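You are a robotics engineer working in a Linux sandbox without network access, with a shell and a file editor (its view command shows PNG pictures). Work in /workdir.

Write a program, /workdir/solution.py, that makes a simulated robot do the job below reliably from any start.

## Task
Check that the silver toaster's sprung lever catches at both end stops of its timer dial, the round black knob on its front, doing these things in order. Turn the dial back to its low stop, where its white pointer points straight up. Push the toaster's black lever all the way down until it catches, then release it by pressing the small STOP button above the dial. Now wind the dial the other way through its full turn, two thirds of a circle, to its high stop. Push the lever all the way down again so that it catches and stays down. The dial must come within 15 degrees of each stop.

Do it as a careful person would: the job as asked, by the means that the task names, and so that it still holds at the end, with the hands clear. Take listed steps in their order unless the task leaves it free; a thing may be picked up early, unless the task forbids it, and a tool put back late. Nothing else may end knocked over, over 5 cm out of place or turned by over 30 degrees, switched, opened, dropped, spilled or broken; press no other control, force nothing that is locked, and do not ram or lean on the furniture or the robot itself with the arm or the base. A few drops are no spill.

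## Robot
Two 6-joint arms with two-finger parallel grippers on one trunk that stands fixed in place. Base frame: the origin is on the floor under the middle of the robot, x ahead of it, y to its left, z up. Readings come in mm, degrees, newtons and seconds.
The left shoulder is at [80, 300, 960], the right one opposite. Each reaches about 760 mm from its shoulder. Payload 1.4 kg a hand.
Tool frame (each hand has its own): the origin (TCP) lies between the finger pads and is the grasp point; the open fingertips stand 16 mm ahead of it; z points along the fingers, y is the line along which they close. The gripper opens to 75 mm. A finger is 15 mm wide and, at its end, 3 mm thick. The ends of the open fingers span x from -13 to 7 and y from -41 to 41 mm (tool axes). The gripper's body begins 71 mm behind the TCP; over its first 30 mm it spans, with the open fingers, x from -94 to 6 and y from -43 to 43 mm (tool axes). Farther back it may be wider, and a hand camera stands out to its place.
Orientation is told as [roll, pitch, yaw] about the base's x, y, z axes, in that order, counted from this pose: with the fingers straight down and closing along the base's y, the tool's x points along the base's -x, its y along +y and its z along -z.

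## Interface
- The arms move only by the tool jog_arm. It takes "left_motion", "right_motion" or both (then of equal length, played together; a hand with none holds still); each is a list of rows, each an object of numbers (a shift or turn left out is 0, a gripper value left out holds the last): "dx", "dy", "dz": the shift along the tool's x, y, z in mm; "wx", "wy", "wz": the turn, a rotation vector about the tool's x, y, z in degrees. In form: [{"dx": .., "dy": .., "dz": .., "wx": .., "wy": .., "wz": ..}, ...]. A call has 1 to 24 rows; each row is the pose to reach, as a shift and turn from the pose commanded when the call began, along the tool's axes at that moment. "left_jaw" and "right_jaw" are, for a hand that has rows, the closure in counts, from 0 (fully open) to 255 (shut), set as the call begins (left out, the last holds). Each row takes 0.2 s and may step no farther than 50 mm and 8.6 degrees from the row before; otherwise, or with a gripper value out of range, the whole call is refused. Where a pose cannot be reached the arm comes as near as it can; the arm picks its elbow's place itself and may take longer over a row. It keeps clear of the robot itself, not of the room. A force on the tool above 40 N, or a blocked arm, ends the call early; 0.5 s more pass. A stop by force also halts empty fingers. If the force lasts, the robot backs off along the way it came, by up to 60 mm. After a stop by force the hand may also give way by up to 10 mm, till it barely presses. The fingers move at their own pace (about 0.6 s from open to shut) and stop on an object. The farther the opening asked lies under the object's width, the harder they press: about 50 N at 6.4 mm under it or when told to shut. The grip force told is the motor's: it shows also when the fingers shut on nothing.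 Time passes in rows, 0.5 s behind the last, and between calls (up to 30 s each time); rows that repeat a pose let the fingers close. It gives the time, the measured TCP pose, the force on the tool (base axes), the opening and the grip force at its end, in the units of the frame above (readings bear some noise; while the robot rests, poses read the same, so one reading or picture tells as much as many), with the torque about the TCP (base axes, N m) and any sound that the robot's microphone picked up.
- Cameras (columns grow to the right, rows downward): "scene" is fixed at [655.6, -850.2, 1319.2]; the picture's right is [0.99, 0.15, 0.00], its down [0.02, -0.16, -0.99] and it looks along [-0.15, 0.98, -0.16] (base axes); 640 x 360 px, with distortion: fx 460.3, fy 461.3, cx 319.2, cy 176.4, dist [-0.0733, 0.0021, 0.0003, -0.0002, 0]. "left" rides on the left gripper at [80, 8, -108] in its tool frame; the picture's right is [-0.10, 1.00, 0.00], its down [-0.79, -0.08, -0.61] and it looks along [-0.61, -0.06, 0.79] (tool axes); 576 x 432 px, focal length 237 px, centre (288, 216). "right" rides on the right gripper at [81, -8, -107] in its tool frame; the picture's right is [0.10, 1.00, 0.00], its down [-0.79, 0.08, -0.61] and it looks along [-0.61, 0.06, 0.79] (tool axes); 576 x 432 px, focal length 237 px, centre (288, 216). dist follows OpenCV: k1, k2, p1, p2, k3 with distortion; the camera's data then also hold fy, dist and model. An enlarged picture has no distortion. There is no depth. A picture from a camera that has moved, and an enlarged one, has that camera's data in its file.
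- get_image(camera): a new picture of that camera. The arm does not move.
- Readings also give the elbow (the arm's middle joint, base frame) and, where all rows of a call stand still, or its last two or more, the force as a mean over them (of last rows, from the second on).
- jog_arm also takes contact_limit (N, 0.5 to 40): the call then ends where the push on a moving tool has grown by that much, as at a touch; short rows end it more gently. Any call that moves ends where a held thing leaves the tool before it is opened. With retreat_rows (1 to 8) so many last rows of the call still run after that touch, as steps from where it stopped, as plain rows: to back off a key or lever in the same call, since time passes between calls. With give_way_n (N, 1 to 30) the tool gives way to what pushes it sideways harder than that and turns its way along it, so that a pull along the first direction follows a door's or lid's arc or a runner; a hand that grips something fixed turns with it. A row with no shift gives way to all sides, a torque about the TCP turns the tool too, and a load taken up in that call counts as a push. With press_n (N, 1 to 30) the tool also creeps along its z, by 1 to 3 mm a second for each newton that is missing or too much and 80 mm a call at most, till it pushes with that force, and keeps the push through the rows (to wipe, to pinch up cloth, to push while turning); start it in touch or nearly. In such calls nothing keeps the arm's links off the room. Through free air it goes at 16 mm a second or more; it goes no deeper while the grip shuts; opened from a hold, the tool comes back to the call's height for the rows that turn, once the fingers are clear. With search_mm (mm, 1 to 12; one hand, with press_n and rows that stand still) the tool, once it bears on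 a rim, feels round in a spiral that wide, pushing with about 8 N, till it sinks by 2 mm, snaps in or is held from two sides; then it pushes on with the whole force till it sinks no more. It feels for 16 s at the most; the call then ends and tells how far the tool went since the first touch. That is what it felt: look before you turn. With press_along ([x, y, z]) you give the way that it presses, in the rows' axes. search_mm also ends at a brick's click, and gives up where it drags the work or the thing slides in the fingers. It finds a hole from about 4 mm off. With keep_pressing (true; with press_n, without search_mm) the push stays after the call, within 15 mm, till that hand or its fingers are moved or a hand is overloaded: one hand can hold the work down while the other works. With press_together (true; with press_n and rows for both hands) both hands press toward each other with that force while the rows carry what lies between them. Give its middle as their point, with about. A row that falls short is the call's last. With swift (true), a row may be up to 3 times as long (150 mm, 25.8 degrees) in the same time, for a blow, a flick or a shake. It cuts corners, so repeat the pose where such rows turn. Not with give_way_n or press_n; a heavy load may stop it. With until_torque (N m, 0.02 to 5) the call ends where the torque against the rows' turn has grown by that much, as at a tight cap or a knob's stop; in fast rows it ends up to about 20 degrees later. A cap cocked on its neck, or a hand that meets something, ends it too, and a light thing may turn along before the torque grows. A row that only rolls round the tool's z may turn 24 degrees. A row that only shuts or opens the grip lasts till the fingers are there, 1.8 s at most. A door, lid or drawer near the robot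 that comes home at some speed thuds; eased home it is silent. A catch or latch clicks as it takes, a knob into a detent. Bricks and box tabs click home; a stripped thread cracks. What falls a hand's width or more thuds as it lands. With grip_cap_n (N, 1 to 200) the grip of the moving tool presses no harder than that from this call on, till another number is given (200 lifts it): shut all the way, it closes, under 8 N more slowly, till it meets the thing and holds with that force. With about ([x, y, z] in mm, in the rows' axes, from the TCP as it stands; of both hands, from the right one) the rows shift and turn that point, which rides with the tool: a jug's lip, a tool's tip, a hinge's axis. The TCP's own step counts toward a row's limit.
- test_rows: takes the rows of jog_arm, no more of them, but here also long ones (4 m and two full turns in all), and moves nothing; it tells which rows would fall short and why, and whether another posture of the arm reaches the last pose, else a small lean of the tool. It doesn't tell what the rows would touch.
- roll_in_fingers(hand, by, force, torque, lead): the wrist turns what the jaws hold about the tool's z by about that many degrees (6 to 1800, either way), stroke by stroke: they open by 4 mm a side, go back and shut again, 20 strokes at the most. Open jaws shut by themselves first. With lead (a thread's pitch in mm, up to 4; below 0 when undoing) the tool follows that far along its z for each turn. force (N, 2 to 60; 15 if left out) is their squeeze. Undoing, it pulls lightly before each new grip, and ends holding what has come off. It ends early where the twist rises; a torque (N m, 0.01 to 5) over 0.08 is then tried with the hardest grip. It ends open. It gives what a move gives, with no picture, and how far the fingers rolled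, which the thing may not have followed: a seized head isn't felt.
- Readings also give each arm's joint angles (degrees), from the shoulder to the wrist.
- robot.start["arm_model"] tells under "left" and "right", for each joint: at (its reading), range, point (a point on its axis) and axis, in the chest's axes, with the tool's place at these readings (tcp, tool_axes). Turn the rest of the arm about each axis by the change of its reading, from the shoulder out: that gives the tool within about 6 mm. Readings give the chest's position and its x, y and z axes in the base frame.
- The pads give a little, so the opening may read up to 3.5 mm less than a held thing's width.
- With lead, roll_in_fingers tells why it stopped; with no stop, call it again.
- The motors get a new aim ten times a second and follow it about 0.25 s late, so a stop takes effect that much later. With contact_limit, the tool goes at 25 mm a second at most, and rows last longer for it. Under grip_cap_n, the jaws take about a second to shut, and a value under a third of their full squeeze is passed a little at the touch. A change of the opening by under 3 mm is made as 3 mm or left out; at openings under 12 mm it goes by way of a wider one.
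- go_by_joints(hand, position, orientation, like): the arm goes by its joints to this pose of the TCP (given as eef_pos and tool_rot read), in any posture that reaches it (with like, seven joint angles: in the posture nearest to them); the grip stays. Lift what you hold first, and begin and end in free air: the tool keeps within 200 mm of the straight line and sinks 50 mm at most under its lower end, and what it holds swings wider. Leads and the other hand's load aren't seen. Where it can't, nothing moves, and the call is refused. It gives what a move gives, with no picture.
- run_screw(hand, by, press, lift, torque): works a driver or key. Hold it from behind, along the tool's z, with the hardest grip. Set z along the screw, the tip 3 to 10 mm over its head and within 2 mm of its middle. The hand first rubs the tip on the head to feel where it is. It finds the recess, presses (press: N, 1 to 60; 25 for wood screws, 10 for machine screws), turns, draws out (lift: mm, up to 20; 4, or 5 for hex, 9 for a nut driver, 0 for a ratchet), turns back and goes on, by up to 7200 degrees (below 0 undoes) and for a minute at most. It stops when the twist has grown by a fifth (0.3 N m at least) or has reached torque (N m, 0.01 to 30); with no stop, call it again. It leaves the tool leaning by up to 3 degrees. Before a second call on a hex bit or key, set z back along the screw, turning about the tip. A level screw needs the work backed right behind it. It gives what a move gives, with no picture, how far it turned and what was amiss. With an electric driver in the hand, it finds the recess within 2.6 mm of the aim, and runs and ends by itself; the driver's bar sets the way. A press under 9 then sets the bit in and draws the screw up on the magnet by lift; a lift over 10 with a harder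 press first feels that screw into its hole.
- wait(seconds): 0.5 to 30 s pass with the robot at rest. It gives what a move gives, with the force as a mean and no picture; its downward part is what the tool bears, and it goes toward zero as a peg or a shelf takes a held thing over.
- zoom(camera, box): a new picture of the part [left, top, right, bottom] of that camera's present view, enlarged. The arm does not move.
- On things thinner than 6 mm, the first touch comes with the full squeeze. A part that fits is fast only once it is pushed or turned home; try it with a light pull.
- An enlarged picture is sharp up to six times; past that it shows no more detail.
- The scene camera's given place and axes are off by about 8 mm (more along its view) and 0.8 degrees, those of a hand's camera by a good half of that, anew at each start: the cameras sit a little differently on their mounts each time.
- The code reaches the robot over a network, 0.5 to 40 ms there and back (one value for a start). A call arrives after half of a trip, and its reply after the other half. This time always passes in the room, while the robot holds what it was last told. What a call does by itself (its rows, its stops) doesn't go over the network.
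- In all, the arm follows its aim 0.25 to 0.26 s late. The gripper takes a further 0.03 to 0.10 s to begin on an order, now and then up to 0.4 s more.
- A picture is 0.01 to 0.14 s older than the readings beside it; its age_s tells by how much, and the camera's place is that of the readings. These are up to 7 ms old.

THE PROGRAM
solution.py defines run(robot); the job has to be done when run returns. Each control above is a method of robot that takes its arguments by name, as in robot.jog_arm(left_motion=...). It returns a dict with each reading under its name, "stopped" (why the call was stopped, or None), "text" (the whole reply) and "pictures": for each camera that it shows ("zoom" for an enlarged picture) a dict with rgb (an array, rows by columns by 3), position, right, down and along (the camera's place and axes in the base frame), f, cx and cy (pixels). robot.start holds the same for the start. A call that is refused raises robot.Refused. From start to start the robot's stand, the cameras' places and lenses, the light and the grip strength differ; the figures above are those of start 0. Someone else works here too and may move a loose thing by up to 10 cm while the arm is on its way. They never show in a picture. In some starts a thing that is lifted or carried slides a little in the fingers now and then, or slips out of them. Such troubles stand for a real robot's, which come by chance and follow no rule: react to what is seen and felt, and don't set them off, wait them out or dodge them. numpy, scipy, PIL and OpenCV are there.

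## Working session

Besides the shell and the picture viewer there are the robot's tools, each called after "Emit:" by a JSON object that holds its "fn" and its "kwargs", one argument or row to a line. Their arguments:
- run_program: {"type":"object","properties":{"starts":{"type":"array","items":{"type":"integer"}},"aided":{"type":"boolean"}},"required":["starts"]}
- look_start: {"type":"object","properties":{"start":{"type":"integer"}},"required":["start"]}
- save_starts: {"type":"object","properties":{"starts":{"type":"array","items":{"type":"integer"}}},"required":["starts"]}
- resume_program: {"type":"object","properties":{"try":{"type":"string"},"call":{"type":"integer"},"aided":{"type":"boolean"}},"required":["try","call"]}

Start 0 reads:
time: 0.0
left_eef_pos: [305.5, 302.3, 884.0]
left_tool_rot: [0.3, -0.1, 0.0]
left_ft_force: [0.5, -0.3, -0.4]
left_ft_torque: [0.01, -0.01, 0.0]
left_finger_gap: 74.9
left_grip_force: 0.1
left_joint angles: [-0.3, 7.9, 0.0, 118.5, 53.6, 90.3, -0.3]
left_elbow: [116.1, 300.0, 1220.9]
right_eef_pos: [306.4, -300.0, 884.4]
right_tool_rot: [0.3, -0.1, 0.0]
right_ft_force: [-0.1, -0.8, 1.0]
right_ft_torque: [0.02, -0.01, 0.01]
right_finger_gap: 74.9
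right_grip_force: 0.1
right_joint angles: [-0.1, 8.0, 0.0, 118.3, 53.6, 89.7, -0.2]
right_elbow: [117.0, -299.8, 1221.2]
chest position: [-0.2, -0.1, 960.1]
chest axes: [[1.0, 0.0, 0.0], [0.0, 1.0, 0.0], [0.0, 0.0, 1.0]]
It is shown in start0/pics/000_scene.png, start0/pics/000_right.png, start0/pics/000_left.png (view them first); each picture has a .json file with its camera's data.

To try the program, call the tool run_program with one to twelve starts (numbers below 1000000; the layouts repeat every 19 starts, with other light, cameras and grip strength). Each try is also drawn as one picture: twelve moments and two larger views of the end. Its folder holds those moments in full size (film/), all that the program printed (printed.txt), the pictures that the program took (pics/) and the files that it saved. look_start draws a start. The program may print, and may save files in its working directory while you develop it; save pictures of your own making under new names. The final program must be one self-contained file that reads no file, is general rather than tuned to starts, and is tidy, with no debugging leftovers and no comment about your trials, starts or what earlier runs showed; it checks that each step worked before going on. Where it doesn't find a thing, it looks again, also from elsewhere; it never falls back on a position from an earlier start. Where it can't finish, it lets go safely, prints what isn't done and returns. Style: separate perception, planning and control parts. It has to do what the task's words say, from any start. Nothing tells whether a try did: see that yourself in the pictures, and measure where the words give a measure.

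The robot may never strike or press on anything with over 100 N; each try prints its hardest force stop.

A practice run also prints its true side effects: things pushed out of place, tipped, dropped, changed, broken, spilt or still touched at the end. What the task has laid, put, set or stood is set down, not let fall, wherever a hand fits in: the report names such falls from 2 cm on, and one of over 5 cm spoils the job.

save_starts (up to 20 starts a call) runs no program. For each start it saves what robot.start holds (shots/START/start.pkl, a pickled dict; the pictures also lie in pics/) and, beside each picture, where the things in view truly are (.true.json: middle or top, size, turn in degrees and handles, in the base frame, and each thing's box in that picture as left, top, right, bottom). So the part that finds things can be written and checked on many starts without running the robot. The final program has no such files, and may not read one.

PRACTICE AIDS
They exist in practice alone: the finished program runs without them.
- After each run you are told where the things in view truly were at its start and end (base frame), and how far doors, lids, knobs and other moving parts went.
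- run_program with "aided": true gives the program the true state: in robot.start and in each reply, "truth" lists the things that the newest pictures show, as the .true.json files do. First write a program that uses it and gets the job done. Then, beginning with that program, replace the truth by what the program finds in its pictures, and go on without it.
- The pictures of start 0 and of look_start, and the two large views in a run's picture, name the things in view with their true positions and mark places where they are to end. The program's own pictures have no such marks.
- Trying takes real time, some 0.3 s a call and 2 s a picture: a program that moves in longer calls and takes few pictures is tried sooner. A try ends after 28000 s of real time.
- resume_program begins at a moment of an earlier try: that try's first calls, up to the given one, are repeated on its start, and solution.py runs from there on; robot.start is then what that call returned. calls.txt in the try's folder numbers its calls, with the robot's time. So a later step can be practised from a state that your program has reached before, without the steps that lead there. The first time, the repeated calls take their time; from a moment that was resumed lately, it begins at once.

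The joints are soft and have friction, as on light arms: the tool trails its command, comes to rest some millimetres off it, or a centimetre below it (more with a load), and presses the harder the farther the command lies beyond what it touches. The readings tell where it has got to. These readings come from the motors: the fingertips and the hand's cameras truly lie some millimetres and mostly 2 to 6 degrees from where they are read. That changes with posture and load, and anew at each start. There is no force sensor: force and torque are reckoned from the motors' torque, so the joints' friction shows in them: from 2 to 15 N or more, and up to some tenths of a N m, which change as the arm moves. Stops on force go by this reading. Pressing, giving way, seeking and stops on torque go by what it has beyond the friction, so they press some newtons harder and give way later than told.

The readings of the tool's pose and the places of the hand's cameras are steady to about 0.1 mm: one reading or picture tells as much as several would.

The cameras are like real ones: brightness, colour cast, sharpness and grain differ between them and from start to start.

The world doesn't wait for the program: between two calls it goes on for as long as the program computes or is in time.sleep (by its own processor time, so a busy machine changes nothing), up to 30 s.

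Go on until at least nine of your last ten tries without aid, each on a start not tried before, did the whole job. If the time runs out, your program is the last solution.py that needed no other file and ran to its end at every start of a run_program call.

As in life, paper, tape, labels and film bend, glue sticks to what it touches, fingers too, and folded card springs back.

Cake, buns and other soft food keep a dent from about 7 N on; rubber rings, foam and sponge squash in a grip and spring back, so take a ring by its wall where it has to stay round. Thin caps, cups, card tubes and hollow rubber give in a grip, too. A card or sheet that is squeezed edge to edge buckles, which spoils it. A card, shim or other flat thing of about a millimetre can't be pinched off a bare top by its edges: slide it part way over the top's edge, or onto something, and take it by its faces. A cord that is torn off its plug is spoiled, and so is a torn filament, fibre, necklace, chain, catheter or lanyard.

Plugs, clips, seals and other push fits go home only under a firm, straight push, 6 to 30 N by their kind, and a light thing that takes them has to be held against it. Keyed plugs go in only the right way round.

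```bash
cd /workdir; ls -laR . | head -50; cat start0/pics/*.json; nproc; python3 -c "import cv2, scipy, numpy; print(cv2.__version__, scipy.__version__, numpy.__version__)"
```

```text
.:
total 16
drwxr-xr-x  4 agent agent 4096 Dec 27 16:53 .
drwxr-xr-x 22 root  root  4096 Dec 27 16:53 ..
drwxr-xr-x  2 agent agent 4096 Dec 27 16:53 pics
drwxr-xr-x  3 agent agent 4096 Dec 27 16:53 start0

./pics:
total 8
drwxr-xr-x 2 agent agent 4096 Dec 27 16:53 .
drwxr-xr-x 4 agent agent 4096 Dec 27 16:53 ..

./start0:
total 12
drwxr-xr-x 3 agent agent 4096 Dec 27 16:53 .
drwxr-xr-x 4 agent agent 4096 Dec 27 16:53 ..
drwxr-xr-x 2 agent agent 4096 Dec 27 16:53 pics

./start0/pics:
total 912
drwxr-xr-x 2 agent agent   4096 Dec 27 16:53 .
drwxr-xr-x 3 agent agent   4096 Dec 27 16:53 ..
-rw-r--r-- 1 agent agent    193 Jan  1  1970 000_left.json
-rw-r--r-- 1 agent agent 284493 Jan  1  1970 000_left.png
-rw-r--r-- 1 agent agent    195 Jan  1  1970 000_right.json
-rw-r--r-- 1 agent agent 325469 Jan  1  1970 000_right.png
-rw-r--r-- 1 agent agent    275 Jan  1  1970 000_scene.json
-rw-r--r-- 1 agent agent 295532 Jan  1  1970 000_scene.png
{"position": [225.6, 309.2, 992.5], "right": [0.098, 0.9952, 0.005], "down": [0.7863, -0.0806, 0.6127], "along": [0.6101, -0.056, -0.7904], "f": 237.1, "cx": 288.0, "cy": 216.0, "age_s": 0.019}{"position": [224.8, -309.1, 991.3], "right": [-0.0979, 0.9952, 0.0053], "down": [0.7853, 0.074, 0.6147], "along": [0.6114, 0.0644, -0.7887], "f": 237.1, "cx": 288.0, "cy": 216.0, "age_s": 0.029}{"position": [655.6, -850.2, 1319.2], "right": [0.9881, 0.1538, 0.0], "down": [0.0242, -0.1556, -0.9875], "along": [-0.1519, 0.9758, -0.1575], "f": 460.3, "cx": 319.2, "cy": 176.4, "fy": 461.3, "dist": [-0.0733, 0.0021, 0.0003, -0.0002, 0], "model": "radial", "age_s": 0.024}2
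4.12.0 1.16.1 2.3.5
```

View /workdir/start0/pics/000_scene.png

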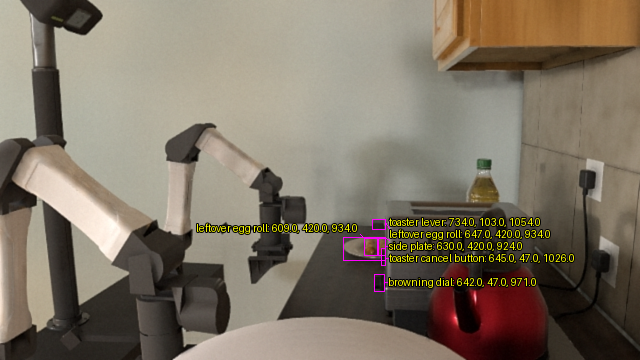

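View /workdir/start0/pics/000_right.png

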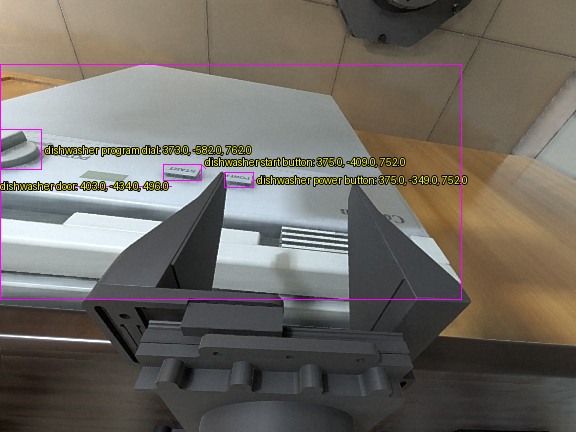

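View /workdir/start0/pics/000_left.png

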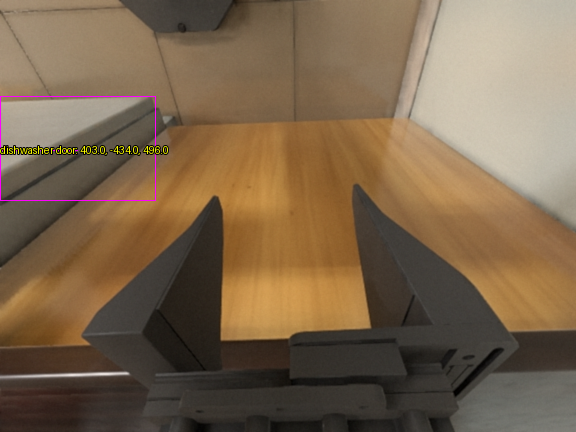

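Emit:
{"fn": "save_starts", "kwargs": {
  "starts": [0,1,2,3,4,5,6,7,8,9,10,11,12,13,14,15,16,17,18]
}}

```text
shots/0: start.pkl, pics/000_scene.true.json, pics/000_right.true.json, pics/000_left.true.json
shots/1: start.pkl, pics/000_scene.true.json, pics/000_right.true.json, pics/000_left.true.json
shots/2: start.pkl, pics/000_scene.true.json, pics/000_right.true.json, pics/000_left.true.json
shots/3: start.pkl, pics/000_scene.true.json, pics/000_right.true.json, pics/000_left.true.json
shots/4: start.pkl, pics/000_scene.true.json, pics/000_right.true.json, pics/000_left.true.json
shots/5: start.pkl, pics/000_scene.true.json, pics/000_right.true.json, pics/000_left.true.json
shots/6: start.pkl, pics/000_scene.true.json, pics/000_right.true.json, pics/000_left.true.json
shots/7: start.pkl, pics/000_scene.true.json, pics/000_right.true.json, pics/000_left.true.json
shots/8: start.pkl, pics/000_scene.true.json, pics/000_right.true.json, pics/000_left.true.json
shots/9: start.pkl, pics/000_scene.true.json, pics/000_right.true.json, pics/000_left.true.json
shots/10: start.pkl, pics/000_scene.true.json, pics/000_right.true.json, pics/000_left.true.json
shots/11: start.pkl, pics/000_scene.true.json, pics/000_right.true.json, pics/000_left.true.json
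shots/12: start.pkl, pics/000_scene.true.json, pics/000_right.true.json, pics/000_left.true.json
shots/13: start.pkl, pics/000_scene.true.json, pics/000_right.true.json, pics/000_left.true.json
shots/14: start.pkl, pics/000_scene.true.json, pics/000_right.true.json, pics/000_left.true.json
shots/15: start.pkl, pics/000_scene.true.json, pics/000_right.true.json, pics/000_left.true.json
shots/16: start.pkl, pics/000_scene.true.json, pics/000_right.true.json, pics/000_left.true.json
shots/17: start.pkl, pics/000_scene.true.json, pics/000_right.true.json, pics/000_left.true.json
shots/18: start.pkl, pics/000_scene.true.json, pics/000_right.true.json, pics/000_left.true.json
```

Emit:
{"fn": "look_start", "kwargs": {
  "start": 1
}}

```text
time: 0.0
left_eef_pos: [307.9, 302.6, 884.5]
left_tool_rot: [0.4, -0.7, -0.1]
left_ft_force: [0.1, 0.5, 0.6]
left_ft_torque: [0.01, -0.02, 0.01]
left_finger_gap: 75.0
left_grip_force: 0.0
left_joint angles: [-0.3, 7.8, 0.0, 118.3, 53.2, 90.4, -0.3]
left_elbow: [116.1, 299.9, 1221.9]
right_eef_pos: [306.6, -302.2, 884.2]
right_tool_rot: [-0.3, -0.3, 0.1]
right_ft_force: [-0.5, -0.5, 0.0]
right_ft_torque: [-0.01, 0.03, -0.01]
right_finger_gap: 75.0
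right_grip_force: 0.1
right_joint angles: [-0.2, 7.9, 0.0, 118.4, 53.4, 90.3, -0.4]
right_elbow: [116.0, -299.9, 1221.1]
chest position: [-0.1, 0.2, 960.0]
chest axes: [[1.0, 0.0, 0.0], [0.0, 1.0, 0.0], [0.0, 0.0, 1.0]]
pictures: runs/002_start1/pics/000_scene.png, runs/002_start1/pics/000_right.png, runs/002_start1/pics/000_left.png
```

```bash
cd /workdir; ls; ls -R shots/0 runs | head -30; cat shots/0/pics/000_scene.true.json; python3 -c "
import pickle
d=pickle.load(open('shots/0/start.pkl','rb'))
for k,v in d.items():
    if k!='pictures': print(k, v)
print({k:{a:(b.shape if hasattr(b,'shape') and b.ndim>1 else b) for a,b in v.items()} for k,v in d['pictures'].items()})
"
```

```text
pics
runs
shots
start0
runs:
002_start1

runs/002_start1:
pics

runs/002_start1/pics:
000_left.json
000_left.png
000_right.json
000_right.png
000_scene.json
000_scene.png

shots/0:
pics
start.pkl

shots/0/pics:
000_left.json
000_left.png
000_left.true.json
000_right.json
000_right.png
000_right.true.json
000_scene.json
000_scene.png
000_scene.true.json
{"time_s": 0.0, "things": [{"name": "browning dial", "centre": [642.0, 47.0, 971.0], "handles": [[636.0, 47.0, 971.0]], "moves": "turns", "axis": [1.0, 0.0, 0.0], "pivot": [650.0, 47.0, 971.0], "now": 100.0, "shut_open": [0.0, 240.0], "box": [374, 274, 384, 291]}, {"name": "toaster lever", "centre": [734.0, 103.0, 1054.0], "handles": [[634.0, 122.0, 1074.0]], "moves": "slides", "axis": [0.0, 0.0, -1.0], "now": -0.0, "shut_open": [0.0, 55.0], "box": [372, 219, 385, 229]}, {"name": "toaster cancel button", "centre": [645.0, 47.0, 1026.0], "moves": "slides", "axis": [1.0, 0.0, 0.0], "now": -0.0, "shut_open": [0.0, 2.0], "box": [381, 248, 385, 265]}, {"name": "dishwasher power button", "centre": [375.0, -349.0, 752.0], "moves": "slides", "axis":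 [1.0, 0.0, 0.0], "now": -0.0, "shut_open": [0.0, 2.0]}, {"name": "dishwasher start button", "centre": [375.0, -409.0, 752.0], "moves": "slides", "axis": [1.0, 0.0, 0.0], "now": -0.0, "shut_open": [0.0, 2.0]}, {"name": "dishwasher program dial", "centre": [373.0, -582.0, 762.0], "handles": [[366.0, -582.0, 762.0]], "moves": "turns", "axis": [1.0, 0.0, 0.0], "pivot": [380.0, -582.0, 762.0], "now": -0.0, "shut_open": [0.0, 240.0]}, {"name": "leftover egg roll", "centre": [609.0, 420.0, 934.0], "size": [110.0, 32.0, 28.0], "yaw": -90.0, "tilt": 8, "foot_top_z": [917.0, 950.0], "box": [364, 238, 377, 255]}, {"name": "side plate", "centre": [630.0, 420.0, 924.0], "size": [200.0, 197.0, 20.0], "yaw": -90.0, "tilt": 0, "foot_top_z": [914.0, 934.0], "box": [343, 237, 385, 260]}, {"name": "leftover egg roll", "centre": [647.0, 420.0, 934.0], "size": [110.0, 32.0, 28.0], "yaw": -90.0, "tilt": 8, "foot_top_z": [917.0, 950.0], "box": [378, 238, 385, 255]}, {"name": "dishwasher door", "centre": [403.0, -434.0, 496.0], "handles": [[387.0, -394.0, 836.0]], "moves": "turns", "axis": [0.0, -1.0, 0.0], "pivot": [400.0, -434.0, 122.0], "now": -0.0, "shut_open": [0.0, 88.0]}]}stopped None
text time: 0.0
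left_eef_pos: [305.5, 302.3, 884.0]
left_tool_rot: [0.3, -0.1, 0.0]
left_ft_force: [0.5, -0.3, -0.4]
left_ft_torque: [0.01, -0.01, 0.0]
left_finger_gap: 74.9
left_grip_force: 0.1
left_joint angles: [-0.3, 7.9, 0.0, 118.5, 53.6, 90.3, -0.3]
left_elbow: [116.1, 300.0, 1220.9]
right_eef_pos: [306.4, -300.0, 884.4]
right_tool_rot: [0.3, -0.1, 0.0]
right_ft_force: [-0.1, -0.8, 1.0]
right_ft_torque: [0.02, -0.01, 0.01]
right_finger_gap: 74.9
right_grip_force: 0.1
right_joint angles: [-0.1, 8.0, 0.0, 118.3, 53.6, 89.7, -0.2]
right_elbow: [117.0, -299.8, 1221.2]
chest position: [-0.2, -0.1, 960.1]
chest axes: [[1.0, 0.0, 0.0], [0.0, 1.0, 0.0], [0.0, 0.0, 1.0]]
time 0.0
left_eef_pos [305.5, 302.3, 884.0]
left_tool_rot [0.3, -0.1, 0.0]
left_ft_force [0.5, -0.3, -0.4]
left_ft_torque [0.01, -0.01, 0.0]
left_finger_gap 74.9
left_grip_force 0.1
left_joint angles [-0.3, 7.9, 0.0, 118.5, 53.6, 90.3, -0.3]
left_elbow [116.1, 300.0, 1220.9]
right_eef_pos [306.4, -300.0, 884.4]
right_tool_rot [0.3, -0.1, 0.0]
right_ft_force [-0.1, -0.8, 1.0]
right_ft_torque [0.02, -0.01, 0.01]
right_finger_gap 74.9
right_grip_force 0.1
right_joint angles [-0.1, 8.0, 0.0, 118.3, 53.6, 89.7, -0.2]
right_elbow [117.0, -299.8, 1221.2]
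chest position [-0.2, -0.1, 960.1]
chest axes [[1.0, 0.0, 0.0], [0.0, 1.0, 0.0], [0.0, 0.0, 1.0]]
arm_model {'left': {'at': [-0.26, 7.93, 0.0, 118.46, 53.55, 90.26, -0.3], 'range': [[-148.0, 173.0], [-88.0, 118.0], [0.0, 0.0], [2.0, 175.0], [-88.0, 88.0], [2.0, 178.0], [-118.0, 118.0]], 'point': [[60.0, 300.0, -40.9], [80.0, 300.1, 0.0], [80.0, 300.1, 0.0], [116.4, 300.2, 261.5], [349.2, 301.3, 164.4], [388.8, 301.5, 90.4], [349.3, 301.5, 55.1]], 'axis': [[0.0, 0.0, -1.0], [-0.0046, 1.0, 0.0], [0.0, 0.0, 0.0], [-0.0046, 1.0, 0.0], [-0.0046, 1.0, 0.0], [1.0, 0.0046, 0.001], [-0.001, -0.0046, 1.0]], 'slides': [False, False, False, False, False, False, False], 'tcp': [305.5, 302.1, -75.9], 'tool_axes': [[-1.0, 0.0006, -0.001], [0.0006, 1.0, 0.0046], [0.001, 0.0046, -1.0]]}, 'right': {'at': [-0.15, 7.99, 0.0, 118.29, 53.58, 89.69, -0.18], 'range': [[-148.0, 173.0], [-88.0, 118.0], [0.0, 0.0], [2.0, 175.0], [-88.0, 88.0], [2.0, 178.0], [-118.0, 118.0]], 'point': [[60.0, -300.0, -40.9], [80.0, -300.0, 0.0], [80.0, -300.0, 0.0], [116.7, -300.1, 261.4], [349.7, -300.7, 164.8], [389.4, -300.8, 90.9], [350.0, -300.5, 55.5]], 'axis': [[0.0, 0.0, 1.0], [0.0026, 1.0, 0.0], [0.0, 0.0, 0.0], [0.0026, 1.0, 0.0], [0.0026, 1.0, 0.0], [-1.0, 0.0026, -0.0024], [0.0024, 0.0055, -1.0]], 'slides': [False, False, False, False, False, False, False], 'tcp': [306.3, -299.9, -75.6], 'tool_axes': [[-1.0, -0.0005, -0.0024], [-0.0006, 1.0, 0.0055], [0.0024, 0.0055, -1.0]]}}
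{'scene': {'position': array([ 655.6, -850.2, 1319.2]), 'right': array([0.9881, 0.1538, 0.    ]), 'down': array([ 0.0242, -0.1556, -0.9875]), 'along': array([-0.1519,  0.9758, -0.1575]), 'f': 460.3, 'cx': 319.2, 'cy': 176.4, 'fy': 461.3, 'dist': array([-0.0733,  0.0021,  0.0003, -0.0002,  0.    ]), 'model': 'radial', 'age_s': 0.024, 'rgb': (360, 640, 3)}, 'right': {'position': array([ 224.8, -309.1,  991.3]), 'right': array([-0.0979,  0.9952,  0.0053]), 'down': array([0.7853, 0.074 , 0.6147]), 'along': array([ 0.6114,  0.0644, -0.7887]), 'f': 237.1, 'cx': 288.0, 'cy': 216.0, 'age_s': 0.029, 'rgb': (432, 576, 3)}, 'left': {'position': array([225.6, 309.2, 992.5]), 'right': array([0.098 , 0.9952, 0.005 ]), 'down': array([ 0.7863, -0.0806,  0.6127]), 'along': array([ 0.6101, -0.056 , -0.7904]), 'f': 237.1, 'cx': 288.0, 'cy': 216.0, 'age_s': 0.019, 'rgb': (432, 576, 3)}}
```

View /workdir/runs/002_start1/pics/000_scene.png

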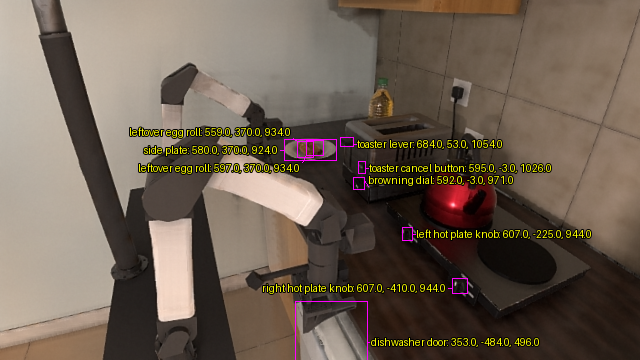

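```bash
cd /workdir; python3 -c "
import pickle,json,numpy as np
from PIL import Image
ims=[]
for s in range(19):
    d=pickle.load(open(f'shots/{s}/start.pkl','rb'))
    T={}
    for c in ['scene','left','right']:
        for t in json.load(open(f'shots/{s}/pics/000_{c}.true.json'))['things']:
            T.setdefault(t['name'],t)
    print(s, 'cam',d['pictures']['scene']['position'], 'L',d['left_eef_pos'],'R',d['right_eef_pos'], d['chest position'])
    for n in ['browning dial','toaster lever','toaster cancel button']:
        t=T.get(n)
        if t: print('    ',n,t['centre'],t.get('handles'),t['axis'],t['now'],t.get('box'))
    print('     others', [(n,t['centre']) for n,t in T.items() if n not in ['browning dial','toaster lever','toaster cancel button'] and 'dishwasher' not in n])
    ims.append(d['pictures']['scene']['rgb'])
ims.append(np.zeros_like(ims[0]))
for k in range(0,20,10):
    sub=ims[k:k+10]+[np.zeros_like(ims[0])]*2
    Image.fromarray(np.vstack([np.hstack(sub[i*3:i*3+3]) for i in range(4)])).save(f'pics/sheet{k}.png')
"
```

```text
0 cam [ 655.6 -850.2 1319.2] L [305.5, 302.3, 884.0] R [306.4, -300.0, 884.4] [-0.2, -0.1, 960.1]
     browning dial [642.0, 47.0, 971.0] [[636.0, 47.0, 971.0]] [1.0, 0.0, 0.0] 100.0 [374, 274, 384, 291]
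     toaster lever [734.0, 103.0, 1054.0] [[634.0, 122.0, 1074.0]] [0.0, 0.0, -1.0] -0.0 [372, 219, 385, 229]
     toaster cancel button [645.0, 47.0, 1026.0] None [1.0, 0.0, 0.0] -0.0 [381, 248, 385, 265]
     others [('leftover egg roll', [609.0, 420.0, 934.0]), ('side plate', [630.0, 420.0, 924.0])]
1 cam [ 156.9 -739.5 1443. ] L [307.9, 302.6, 884.5] R [306.6, -302.2, 884.2] [-0.1, 0.2, 960.0]
     browning dial [592.0, -3.0, 971.0] [[586.0, -3.0, 971.0]] [1.0, 0.0, 0.0] 100.0 [353, 177, 364, 189]
     toaster lever [684.0, 53.0, 1054.0] [[584.0, 72.0, 1074.0]] [0.0, 0.0, -1.0] -0.0 [340, 137, 353, 146]
     toaster cancel button [595.0, -3.0, 1026.0] None [1.0, 0.0, 0.0] -0.0 [358, 161, 365, 173]
     others [('leftover egg roll', [559.0, 370.0, 934.0]), ('side plate', [580.0, 370.0, 924.0]), ('left hot plate knob', [607.0, -225.0, 944.0]), ('right hot plate knob', [607.0, -410.0, 944.0])]
2 cam [ 366.3 -833.7 1348.9] L [306.6, 297.8, 884.5] R [306.0, -300.0, 884.7] [-0.0, 0.1, 960.0]
     browning dial [592.0, 47.0, 971.0] [[586.0, 47.0, 971.0]] [1.0, 0.0, 0.0] 100.0 [380, 269, 394, 286]
     toaster lever [684.0, 103.0, 1054.0] [[584.0, 122.0, 1074.0]] [0.0, 0.0, -1.0] -0.0 [370, 214, 386, 224]
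     toaster cancel button [595.0, 47.0, 1026.0] None [1.0, 0.0, 0.0] -0.0 [387, 243, 395, 260]
     others [('leftover egg roll', [559.0, 420.0, 934.0]), ('side plate', [580.0, 420.0, 924.0]), ('left hot plate knob', [607.0, -175.0, 944.0])]
3 cam [   -5.7 -1003.5  1612.3] L [306.9, 302.3, 884.8] R [306.6, -300.3, 884.4] [0.0, 0.1, 960.1]
     browning dial [642.0, 47.0, 971.0] [[636.0, 47.0, 971.0]] [1.0, 0.0, 0.0] 100.0 [357, 172, 369, 183]
     toaster lever [734.0, 103.0, 1054.0] [[634.0, 122.0, 1074.0]] [0.0, 0.0, -1.0] -0.0 [343, 134, 356, 143]
     toaster cancel button [645.0, 47.0, 1026.0] None [1.0, 0.0, 0.0] -0.0 [362, 156, 369, 167]
     others [('leftover egg roll', [609.0, 420.0, 934.0]), ('side plate', [630.0, 420.0, 924.0]), ('right hot plate knob', [657.0, -360.0, 944.0]), ('left hot plate knob', [657.0, -175.0, 944.0])]
4 cam [ 136.3 -731.  1436.5] L [305.6, 298.3, 885.6] R [307.2, -299.6, 884.8] [0.1, 0.1, 960.1]
     browning dial [592.0, -3.0, 971.0] [[586.0, -3.0, 971.0]] [1.0, 0.0, 0.0] 100.0 [359, 177, 371, 189]
     toaster lever [684.0, 53.0, 1054.0] [[584.0, 72.0, 1074.0]] [0.0, 0.0, -1.0] -0.0 [346, 137, 360, 146]
     toaster cancel button [595.0, -3.0, 1026.0] None [1.0, 0.0, 0.0] -0.0 [364, 160, 373, 173]
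     others [('leftover egg roll', [559.0, 370.0, 934.0]), ('side plate', [580.0, 370.0, 924.0]), ('left hot plate knob', [607.0, -225.0, 944.0]), ('right hot plate knob', [607.0, -410.0, 944.0])]
5 cam [    7.3 -1050.9  1515.5] L [307.1, 300.1, 884.9] R [307.2, -302.0, 884.4] [0.0, -0.1, 960.0]
     browning dial [592.0, 47.0, 971.0] [[586.0, 47.0, 971.0]] [1.0, 0.0, 0.0] 100.0 [364, 181, 376, 192]
     toaster lever [684.0, 103.0, 1054.0] [[584.0, 122.0, 1074.0]] [0.0, 0.0, -1.0] -0.0 [352, 142, 365, 150]
     toaster cancel button [595.0, 47.0, 1026.0] None [1.0, 0.0, 0.0] -0.0 [369, 163, 376, 175]
     others [('leftover egg roll', [559.0, 420.0, 934.0]), ('side plate', [580.0, 420.0, 924.0]), ('right hot plate knob', [607.0, -360.0, 944.0]), ('left hot plate knob', [607.0, -175.0, 944.0])]
6 cam [ 288.8 -776.  1469.8] L [306.2, 300.3, 884.8] R [308.3, -297.4, 885.3] [-0.0, 0.0, 960.3]
     browning dial [642.0, 47.0, 971.0] [[636.0, 47.0, 971.0]] [1.0, 0.0, 0.0] 100.0 [356, 174, 366, 186]
     toaster lever [734.0, 103.0, 1054.0] [[634.0, 122.0, 1074.0]] [0.0, 0.0, -1.0] -0.0 [346, 133, 358, 142]
     toaster cancel button [645.0, 47.0, 1026.0] None [1.0, 0.0, 0.0] -0.0 [361, 157, 367, 169]
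     others [('leftover egg roll', [609.0, 420.0, 934.0]), ('side plate', [630.0, 420.0, 924.0]), ('right hot plate knob', [657.0, -360.0, 944.0]), ('left hot plate knob', [657.0, -175.0, 944.0])]
7 cam [  368.3 -1197.   1333. ] L [304.6, 300.8, 886.8] R [306.5, -302.2, 884.5] [0.1, 0.1, 960.0]
     browning dial [592.0, -3.0, 971.0] [[586.0, -3.0, 971.0]] [1.0, 0.0, 0.0] 100.0 [361, 247, 370, 260]
     toaster lever [684.0, 53.0, 1054.0] [[584.0, 72.0, 1074.0]] [0.0, 0.0, -1.0] -0.0 [354, 207, 365, 214]
     toaster cancel button [595.0, -3.0, 1026.0] None [1.0, 0.0, 0.0] -0.0 [366, 228, 371, 239]
     others [('leftover egg roll', [559.0, 370.0, 934.0]), ('side plate', [580.0, 370.0, 924.0]), ('left hot plate knob', [607.0, -225.0, 944.0]), ('right hot plate knob', [607.0, -410.0, 944.0])]
8 cam [ 554.7 -804.6 1454.3] L [305.5, 302.4, 885.0] R [305.2, -300.5, 884.1] [-0.1, -0.0, 960.0]
     browning dial [592.0, 47.0, 971.0] [[586.0, 47.0, 971.0]] [1.0, 0.0, 0.0] 100.0 [374, 273, 385, 291]
     toaster lever [684.0, 103.0, 1054.0] [[584.0, 122.0, 1074.0]] [0.0, 0.0, -1.0] -0.0 [373, 215, 386, 228]
     toaster cancel button [595.0, 47.0, 1026.0] None [1.0, 0.0, 0.0] -0.0 [382, 249, 387, 266]
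     others [('leftover egg roll', [559.0, 420.0, 934.0]), ('side plate', [580.0, 420.0, 924.0]), ('left hot plate knob', [607.0, -175.0, 944.0])]
9 cam [ 672.7 -848.4 1306.2] L [303.0, 300.0, 891.5] R [305.9, -297.6, 884.2] [0.3, -0.1, 960.0]
     browning dial [642.0, 47.0, 971.0] [[636.0, 47.0, 971.0]] [1.0, 0.0, 0.0] 100.0 [379, 269, 389, 286]
     toaster lever [734.0, 103.0, 1054.0] [[634.0, 122.0, 1074.0]] [0.0, 0.0, -1.0] -0.0 [378, 214, 391, 223]
     toaster cancel button [645.0, 47.0, 1026.0] None [1.0, 0.0, 0.0] -0.0 [386, 243, 390, 260]
     others [('leftover egg roll', [609.0, 420.0, 934.0]), ('side plate', [630.0, 420.0, 924.0]), ('left hot plate knob', [657.0, -175.0, 944.0])]
10 cam [ 152.8 -764.4 1365.9] L [306.6, 299.5, 885.3] R [306.9, -300.3, 884.7] [0.0, 0.1, 959.9]
     browning dial [592.0, -3.0, 971.0] [[586.0, -3.0, 971.0]] [1.0, 0.0, 0.0] 100.0 [362, 182, 374, 195]
     toaster lever [684.0, 53.0, 1054.0] [[584.0, 72.0, 1074.0]] [0.0, 0.0, -1.0] -0.0 [348, 142, 362, 150]
     toaster cancel button [595.0, -3.0, 1026.0] None [1.0, 0.0, 0.0] -0.0 [367, 164, 375, 175]
     others [('leftover egg roll', [559.0, 370.0, 934.0]), ('side plate', [580.0, 370.0, 924.0]), ('left hot plate knob', [607.0, -225.0, 944.0]), ('right hot plate knob', [607.0, -410.0, 944.0])]
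11 cam [ 118.3 -734.  1412.1] L [306.8, 300.0, 885.3] R [307.3, -302.2, 884.4] [-0.1, 0.0, 959.9]
     browning dial [592.0, 47.0, 971.0] [[586.0, 47.0, 971.0]] [1.0, 0.0, 0.0] 100.0 [365, 170, 376, 182]
     toaster lever [684.0, 103.0, 1054.0] [[584.0, 122.0, 1074.0]] [0.0, 0.0, -1.0] -0.0 [352, 132, 365, 140]
     toaster cancel button [595.0, 47.0, 1026.0] None [1.0, 0.0, 0.0] -0.0 [370, 153, 377, 164]
     others [('leftover egg roll', [559.0, 420.0, 934.0]), ('side plate', [580.0, 420.0, 924.0]), ('right hot plate knob', [607.0, -360.0, 944.0]), ('left hot plate knob', [607.0, -175.0, 944.0])]
12 cam [ 167.3 -793.3 1268.3] L [307.0, 299.7, 885.6] R [307.0, -298.9, 884.7] [-0.1, -0.0, 959.9]
     browning dial [642.0, 47.0, 971.0] [[636.0, 47.0, 971.0]] [1.0, 0.0, 0.0] 100.0 [356, 177, 368, 189]
     toaster lever [734.0, 103.0, 1054.0] [[634.0, 122.0, 1074.0]] [0.0, 0.0, -1.0] -0.0 [343, 139, 356, 147]
     toaster cancel button [645.0, 47.0, 1026.0] None [1.0, 0.0, 0.0] -0.0 [361, 159, 369, 170]
     others [('leftover egg roll', [609.0, 420.0, 934.0]), ('side plate', [630.0, 420.0, 924.0]), ('right hot plate knob', [657.0, -360.0, 944.0]), ('left hot plate knob', [657.0, -175.0, 944.0])]
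13 cam [ 337.8 -838.5 1309.2] L [306.0, 297.7, 884.7] R [305.3, -301.9, 884.0] [-0.2, -0.0, 960.1]
     browning dial [592.0, -3.0, 971.0] [[586.0, -3.0, 971.0]] [1.0, 0.0, 0.0] 100.0 [367, 265, 381, 282]
     toaster lever [684.0, 53.0, 1054.0] [[584.0, 72.0, 1074.0]] [0.0, 0.0, -1.0] -0.0 [356, 209, 372, 220]
     toaster cancel button [595.0, -3.0, 1026.0] None [1.0, 0.0, 0.0] -0.0 [374, 239, 382, 255]
     others [('leftover egg roll', [559.0, 370.0, 934.0]), ('side plate', [580.0, 370.0, 924.0]), ('left hot plate knob', [607.0, -225.0, 944.0])]
14 cam [ 598.2 -813.2 1422.7] L [305.4, 301.5, 884.2] R [305.4, -300.4, 884.2] [0.1, 0.1, 960.0]
     browning dial [592.0, 47.0, 971.0] [[586.0, 47.0, 971.0]] [1.0, 0.0, 0.0] 100.0 [381, 264, 392, 281]
     toaster lever [684.0, 103.0, 1054.0] [[584.0, 122.0, 1074.0]] [0.0, 0.0, -1.0] -0.0 [381, 206, 394, 218]
     toaster cancel button [595.0, 47.0, 1026.0] None [1.0, 0.0, 0.0] -0.0 [389, 240, 394, 257]
     others [('leftover egg roll', [559.0, 420.0, 934.0]), ('side plate', [580.0, 420.0, 924.0]), ('left hot plate knob', [607.0, -175.0, 944.0])]
15 cam [   59.1 -1508.8  1525.8] L [305.9, 302.1, 885.1] R [305.2, -300.4, 883.9] [-0.1, 0.1, 959.9]
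     browning dial [592.0, -3.0, 971.0] [[586.0, -3.0, 971.0]] [1.0, 0.0, 0.0] 100.0 [363, 196, 370, 206]
     toaster lever [684.0, 53.0, 1054.0] [[584.0, 72.0, 1074.0]] [0.0, 0.0, -1.0] -0.0 [355, 166, 364, 172]
     toaster cancel button [595.0, -3.0, 1026.0] None [1.0, 0.0, 0.0] -0.0 [366, 182, 371, 191]
     others [('leftover egg roll', [559.0, 370.0, 934.0]), ('side plate', [580.0, 370.0, 924.0]), ('left hot plate knob', [607.0, -225.0, 944.0]), ('right hot plate knob', [607.0, -410.0, 944.0])]
16 cam [ 191.9 -796.7 1305.2] L [306.4, 300.9, 884.9] R [305.2, -300.1, 884.7] [0.1, -0.0, 960.1]
     browning dial [592.0, 47.0, 971.0] [[586.0, 47.0, 971.0]] [1.0, 0.0, 0.0] 100.0 [361, 192, 373, 205]
     toaster lever [684.0, 103.0, 1054.0] [[584.0, 122.0, 1074.0]] [0.0, 0.0, -1.0] -0.0 [349, 152, 362, 160]
     toaster cancel button [595.0, 47.0, 1026.0] None [1.0, 0.0, 0.0] -0.0 [367, 174, 374, 185]
     others [('leftover egg roll', [559.0, 420.0, 934.0]), ('side plate', [580.0, 420.0, 924.0]), ('right hot plate knob', [607.0, -360.0, 944.0]), ('left hot plate knob', [607.0, -175.0, 944.0])]
17 cam [ 279.  -823.6 1320.7] L [306.4, 302.5, 884.8] R [306.3, -302.2, 884.3] [-0.2, 0.1, 960.1]
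     browning dial [592.0, 47.0, 971.0] [[586.0, 47.0, 971.0]] [1.0, 0.0, 0.0] 100.0 [370, 275, 384, 291]
     toaster lever [684.0, 103.0, 1054.0] [[584.0, 122.0, 1074.0]] [0.0, 0.0, -1.0] -0.0 [356, 222, 373, 232]
     toaster cancel button [595.0, 47.0, 1026.0] None [1.0, 0.0, 0.0] -0.0 [376, 251, 384, 266]
     others [('leftover egg roll', [559.0, 420.0, 934.0]), ('side plate', [580.0, 420.0, 924.0]), ('left hot plate knob', [607.0, -175.0, 944.0])]
18 cam [  370.  -1178.8  1370.5] L [306.1, 302.1, 884.6] R [306.8, -302.0, 884.3] [-0.0, 0.0, 960.0]
     browning dial [592.0, 47.0, 971.0] [[586.0, 47.0, 971.0]] [1.0, 0.0, 0.0] 100.0 [355, 246, 363, 257]
     toaster lever [684.0, 103.0, 1054.0] [[584.0, 122.0, 1074.0]] [0.0, 0.0, -1.0] -0.0 [349, 207, 359, 215]
     toaster cancel button [595.0, 47.0, 1026.0] None [1.0, 0.0, 0.0] -0.0 [359, 228, 363, 238]
     others [('leftover egg roll', [559.0, 420.0, 934.0]), ('side plate', [580.0, 420.0, 924.0]), ('right hot plate knob', [607.0, -360.0, 944.0]), ('left hot plate knob', [607.0, -175.0, 944.0])]
```

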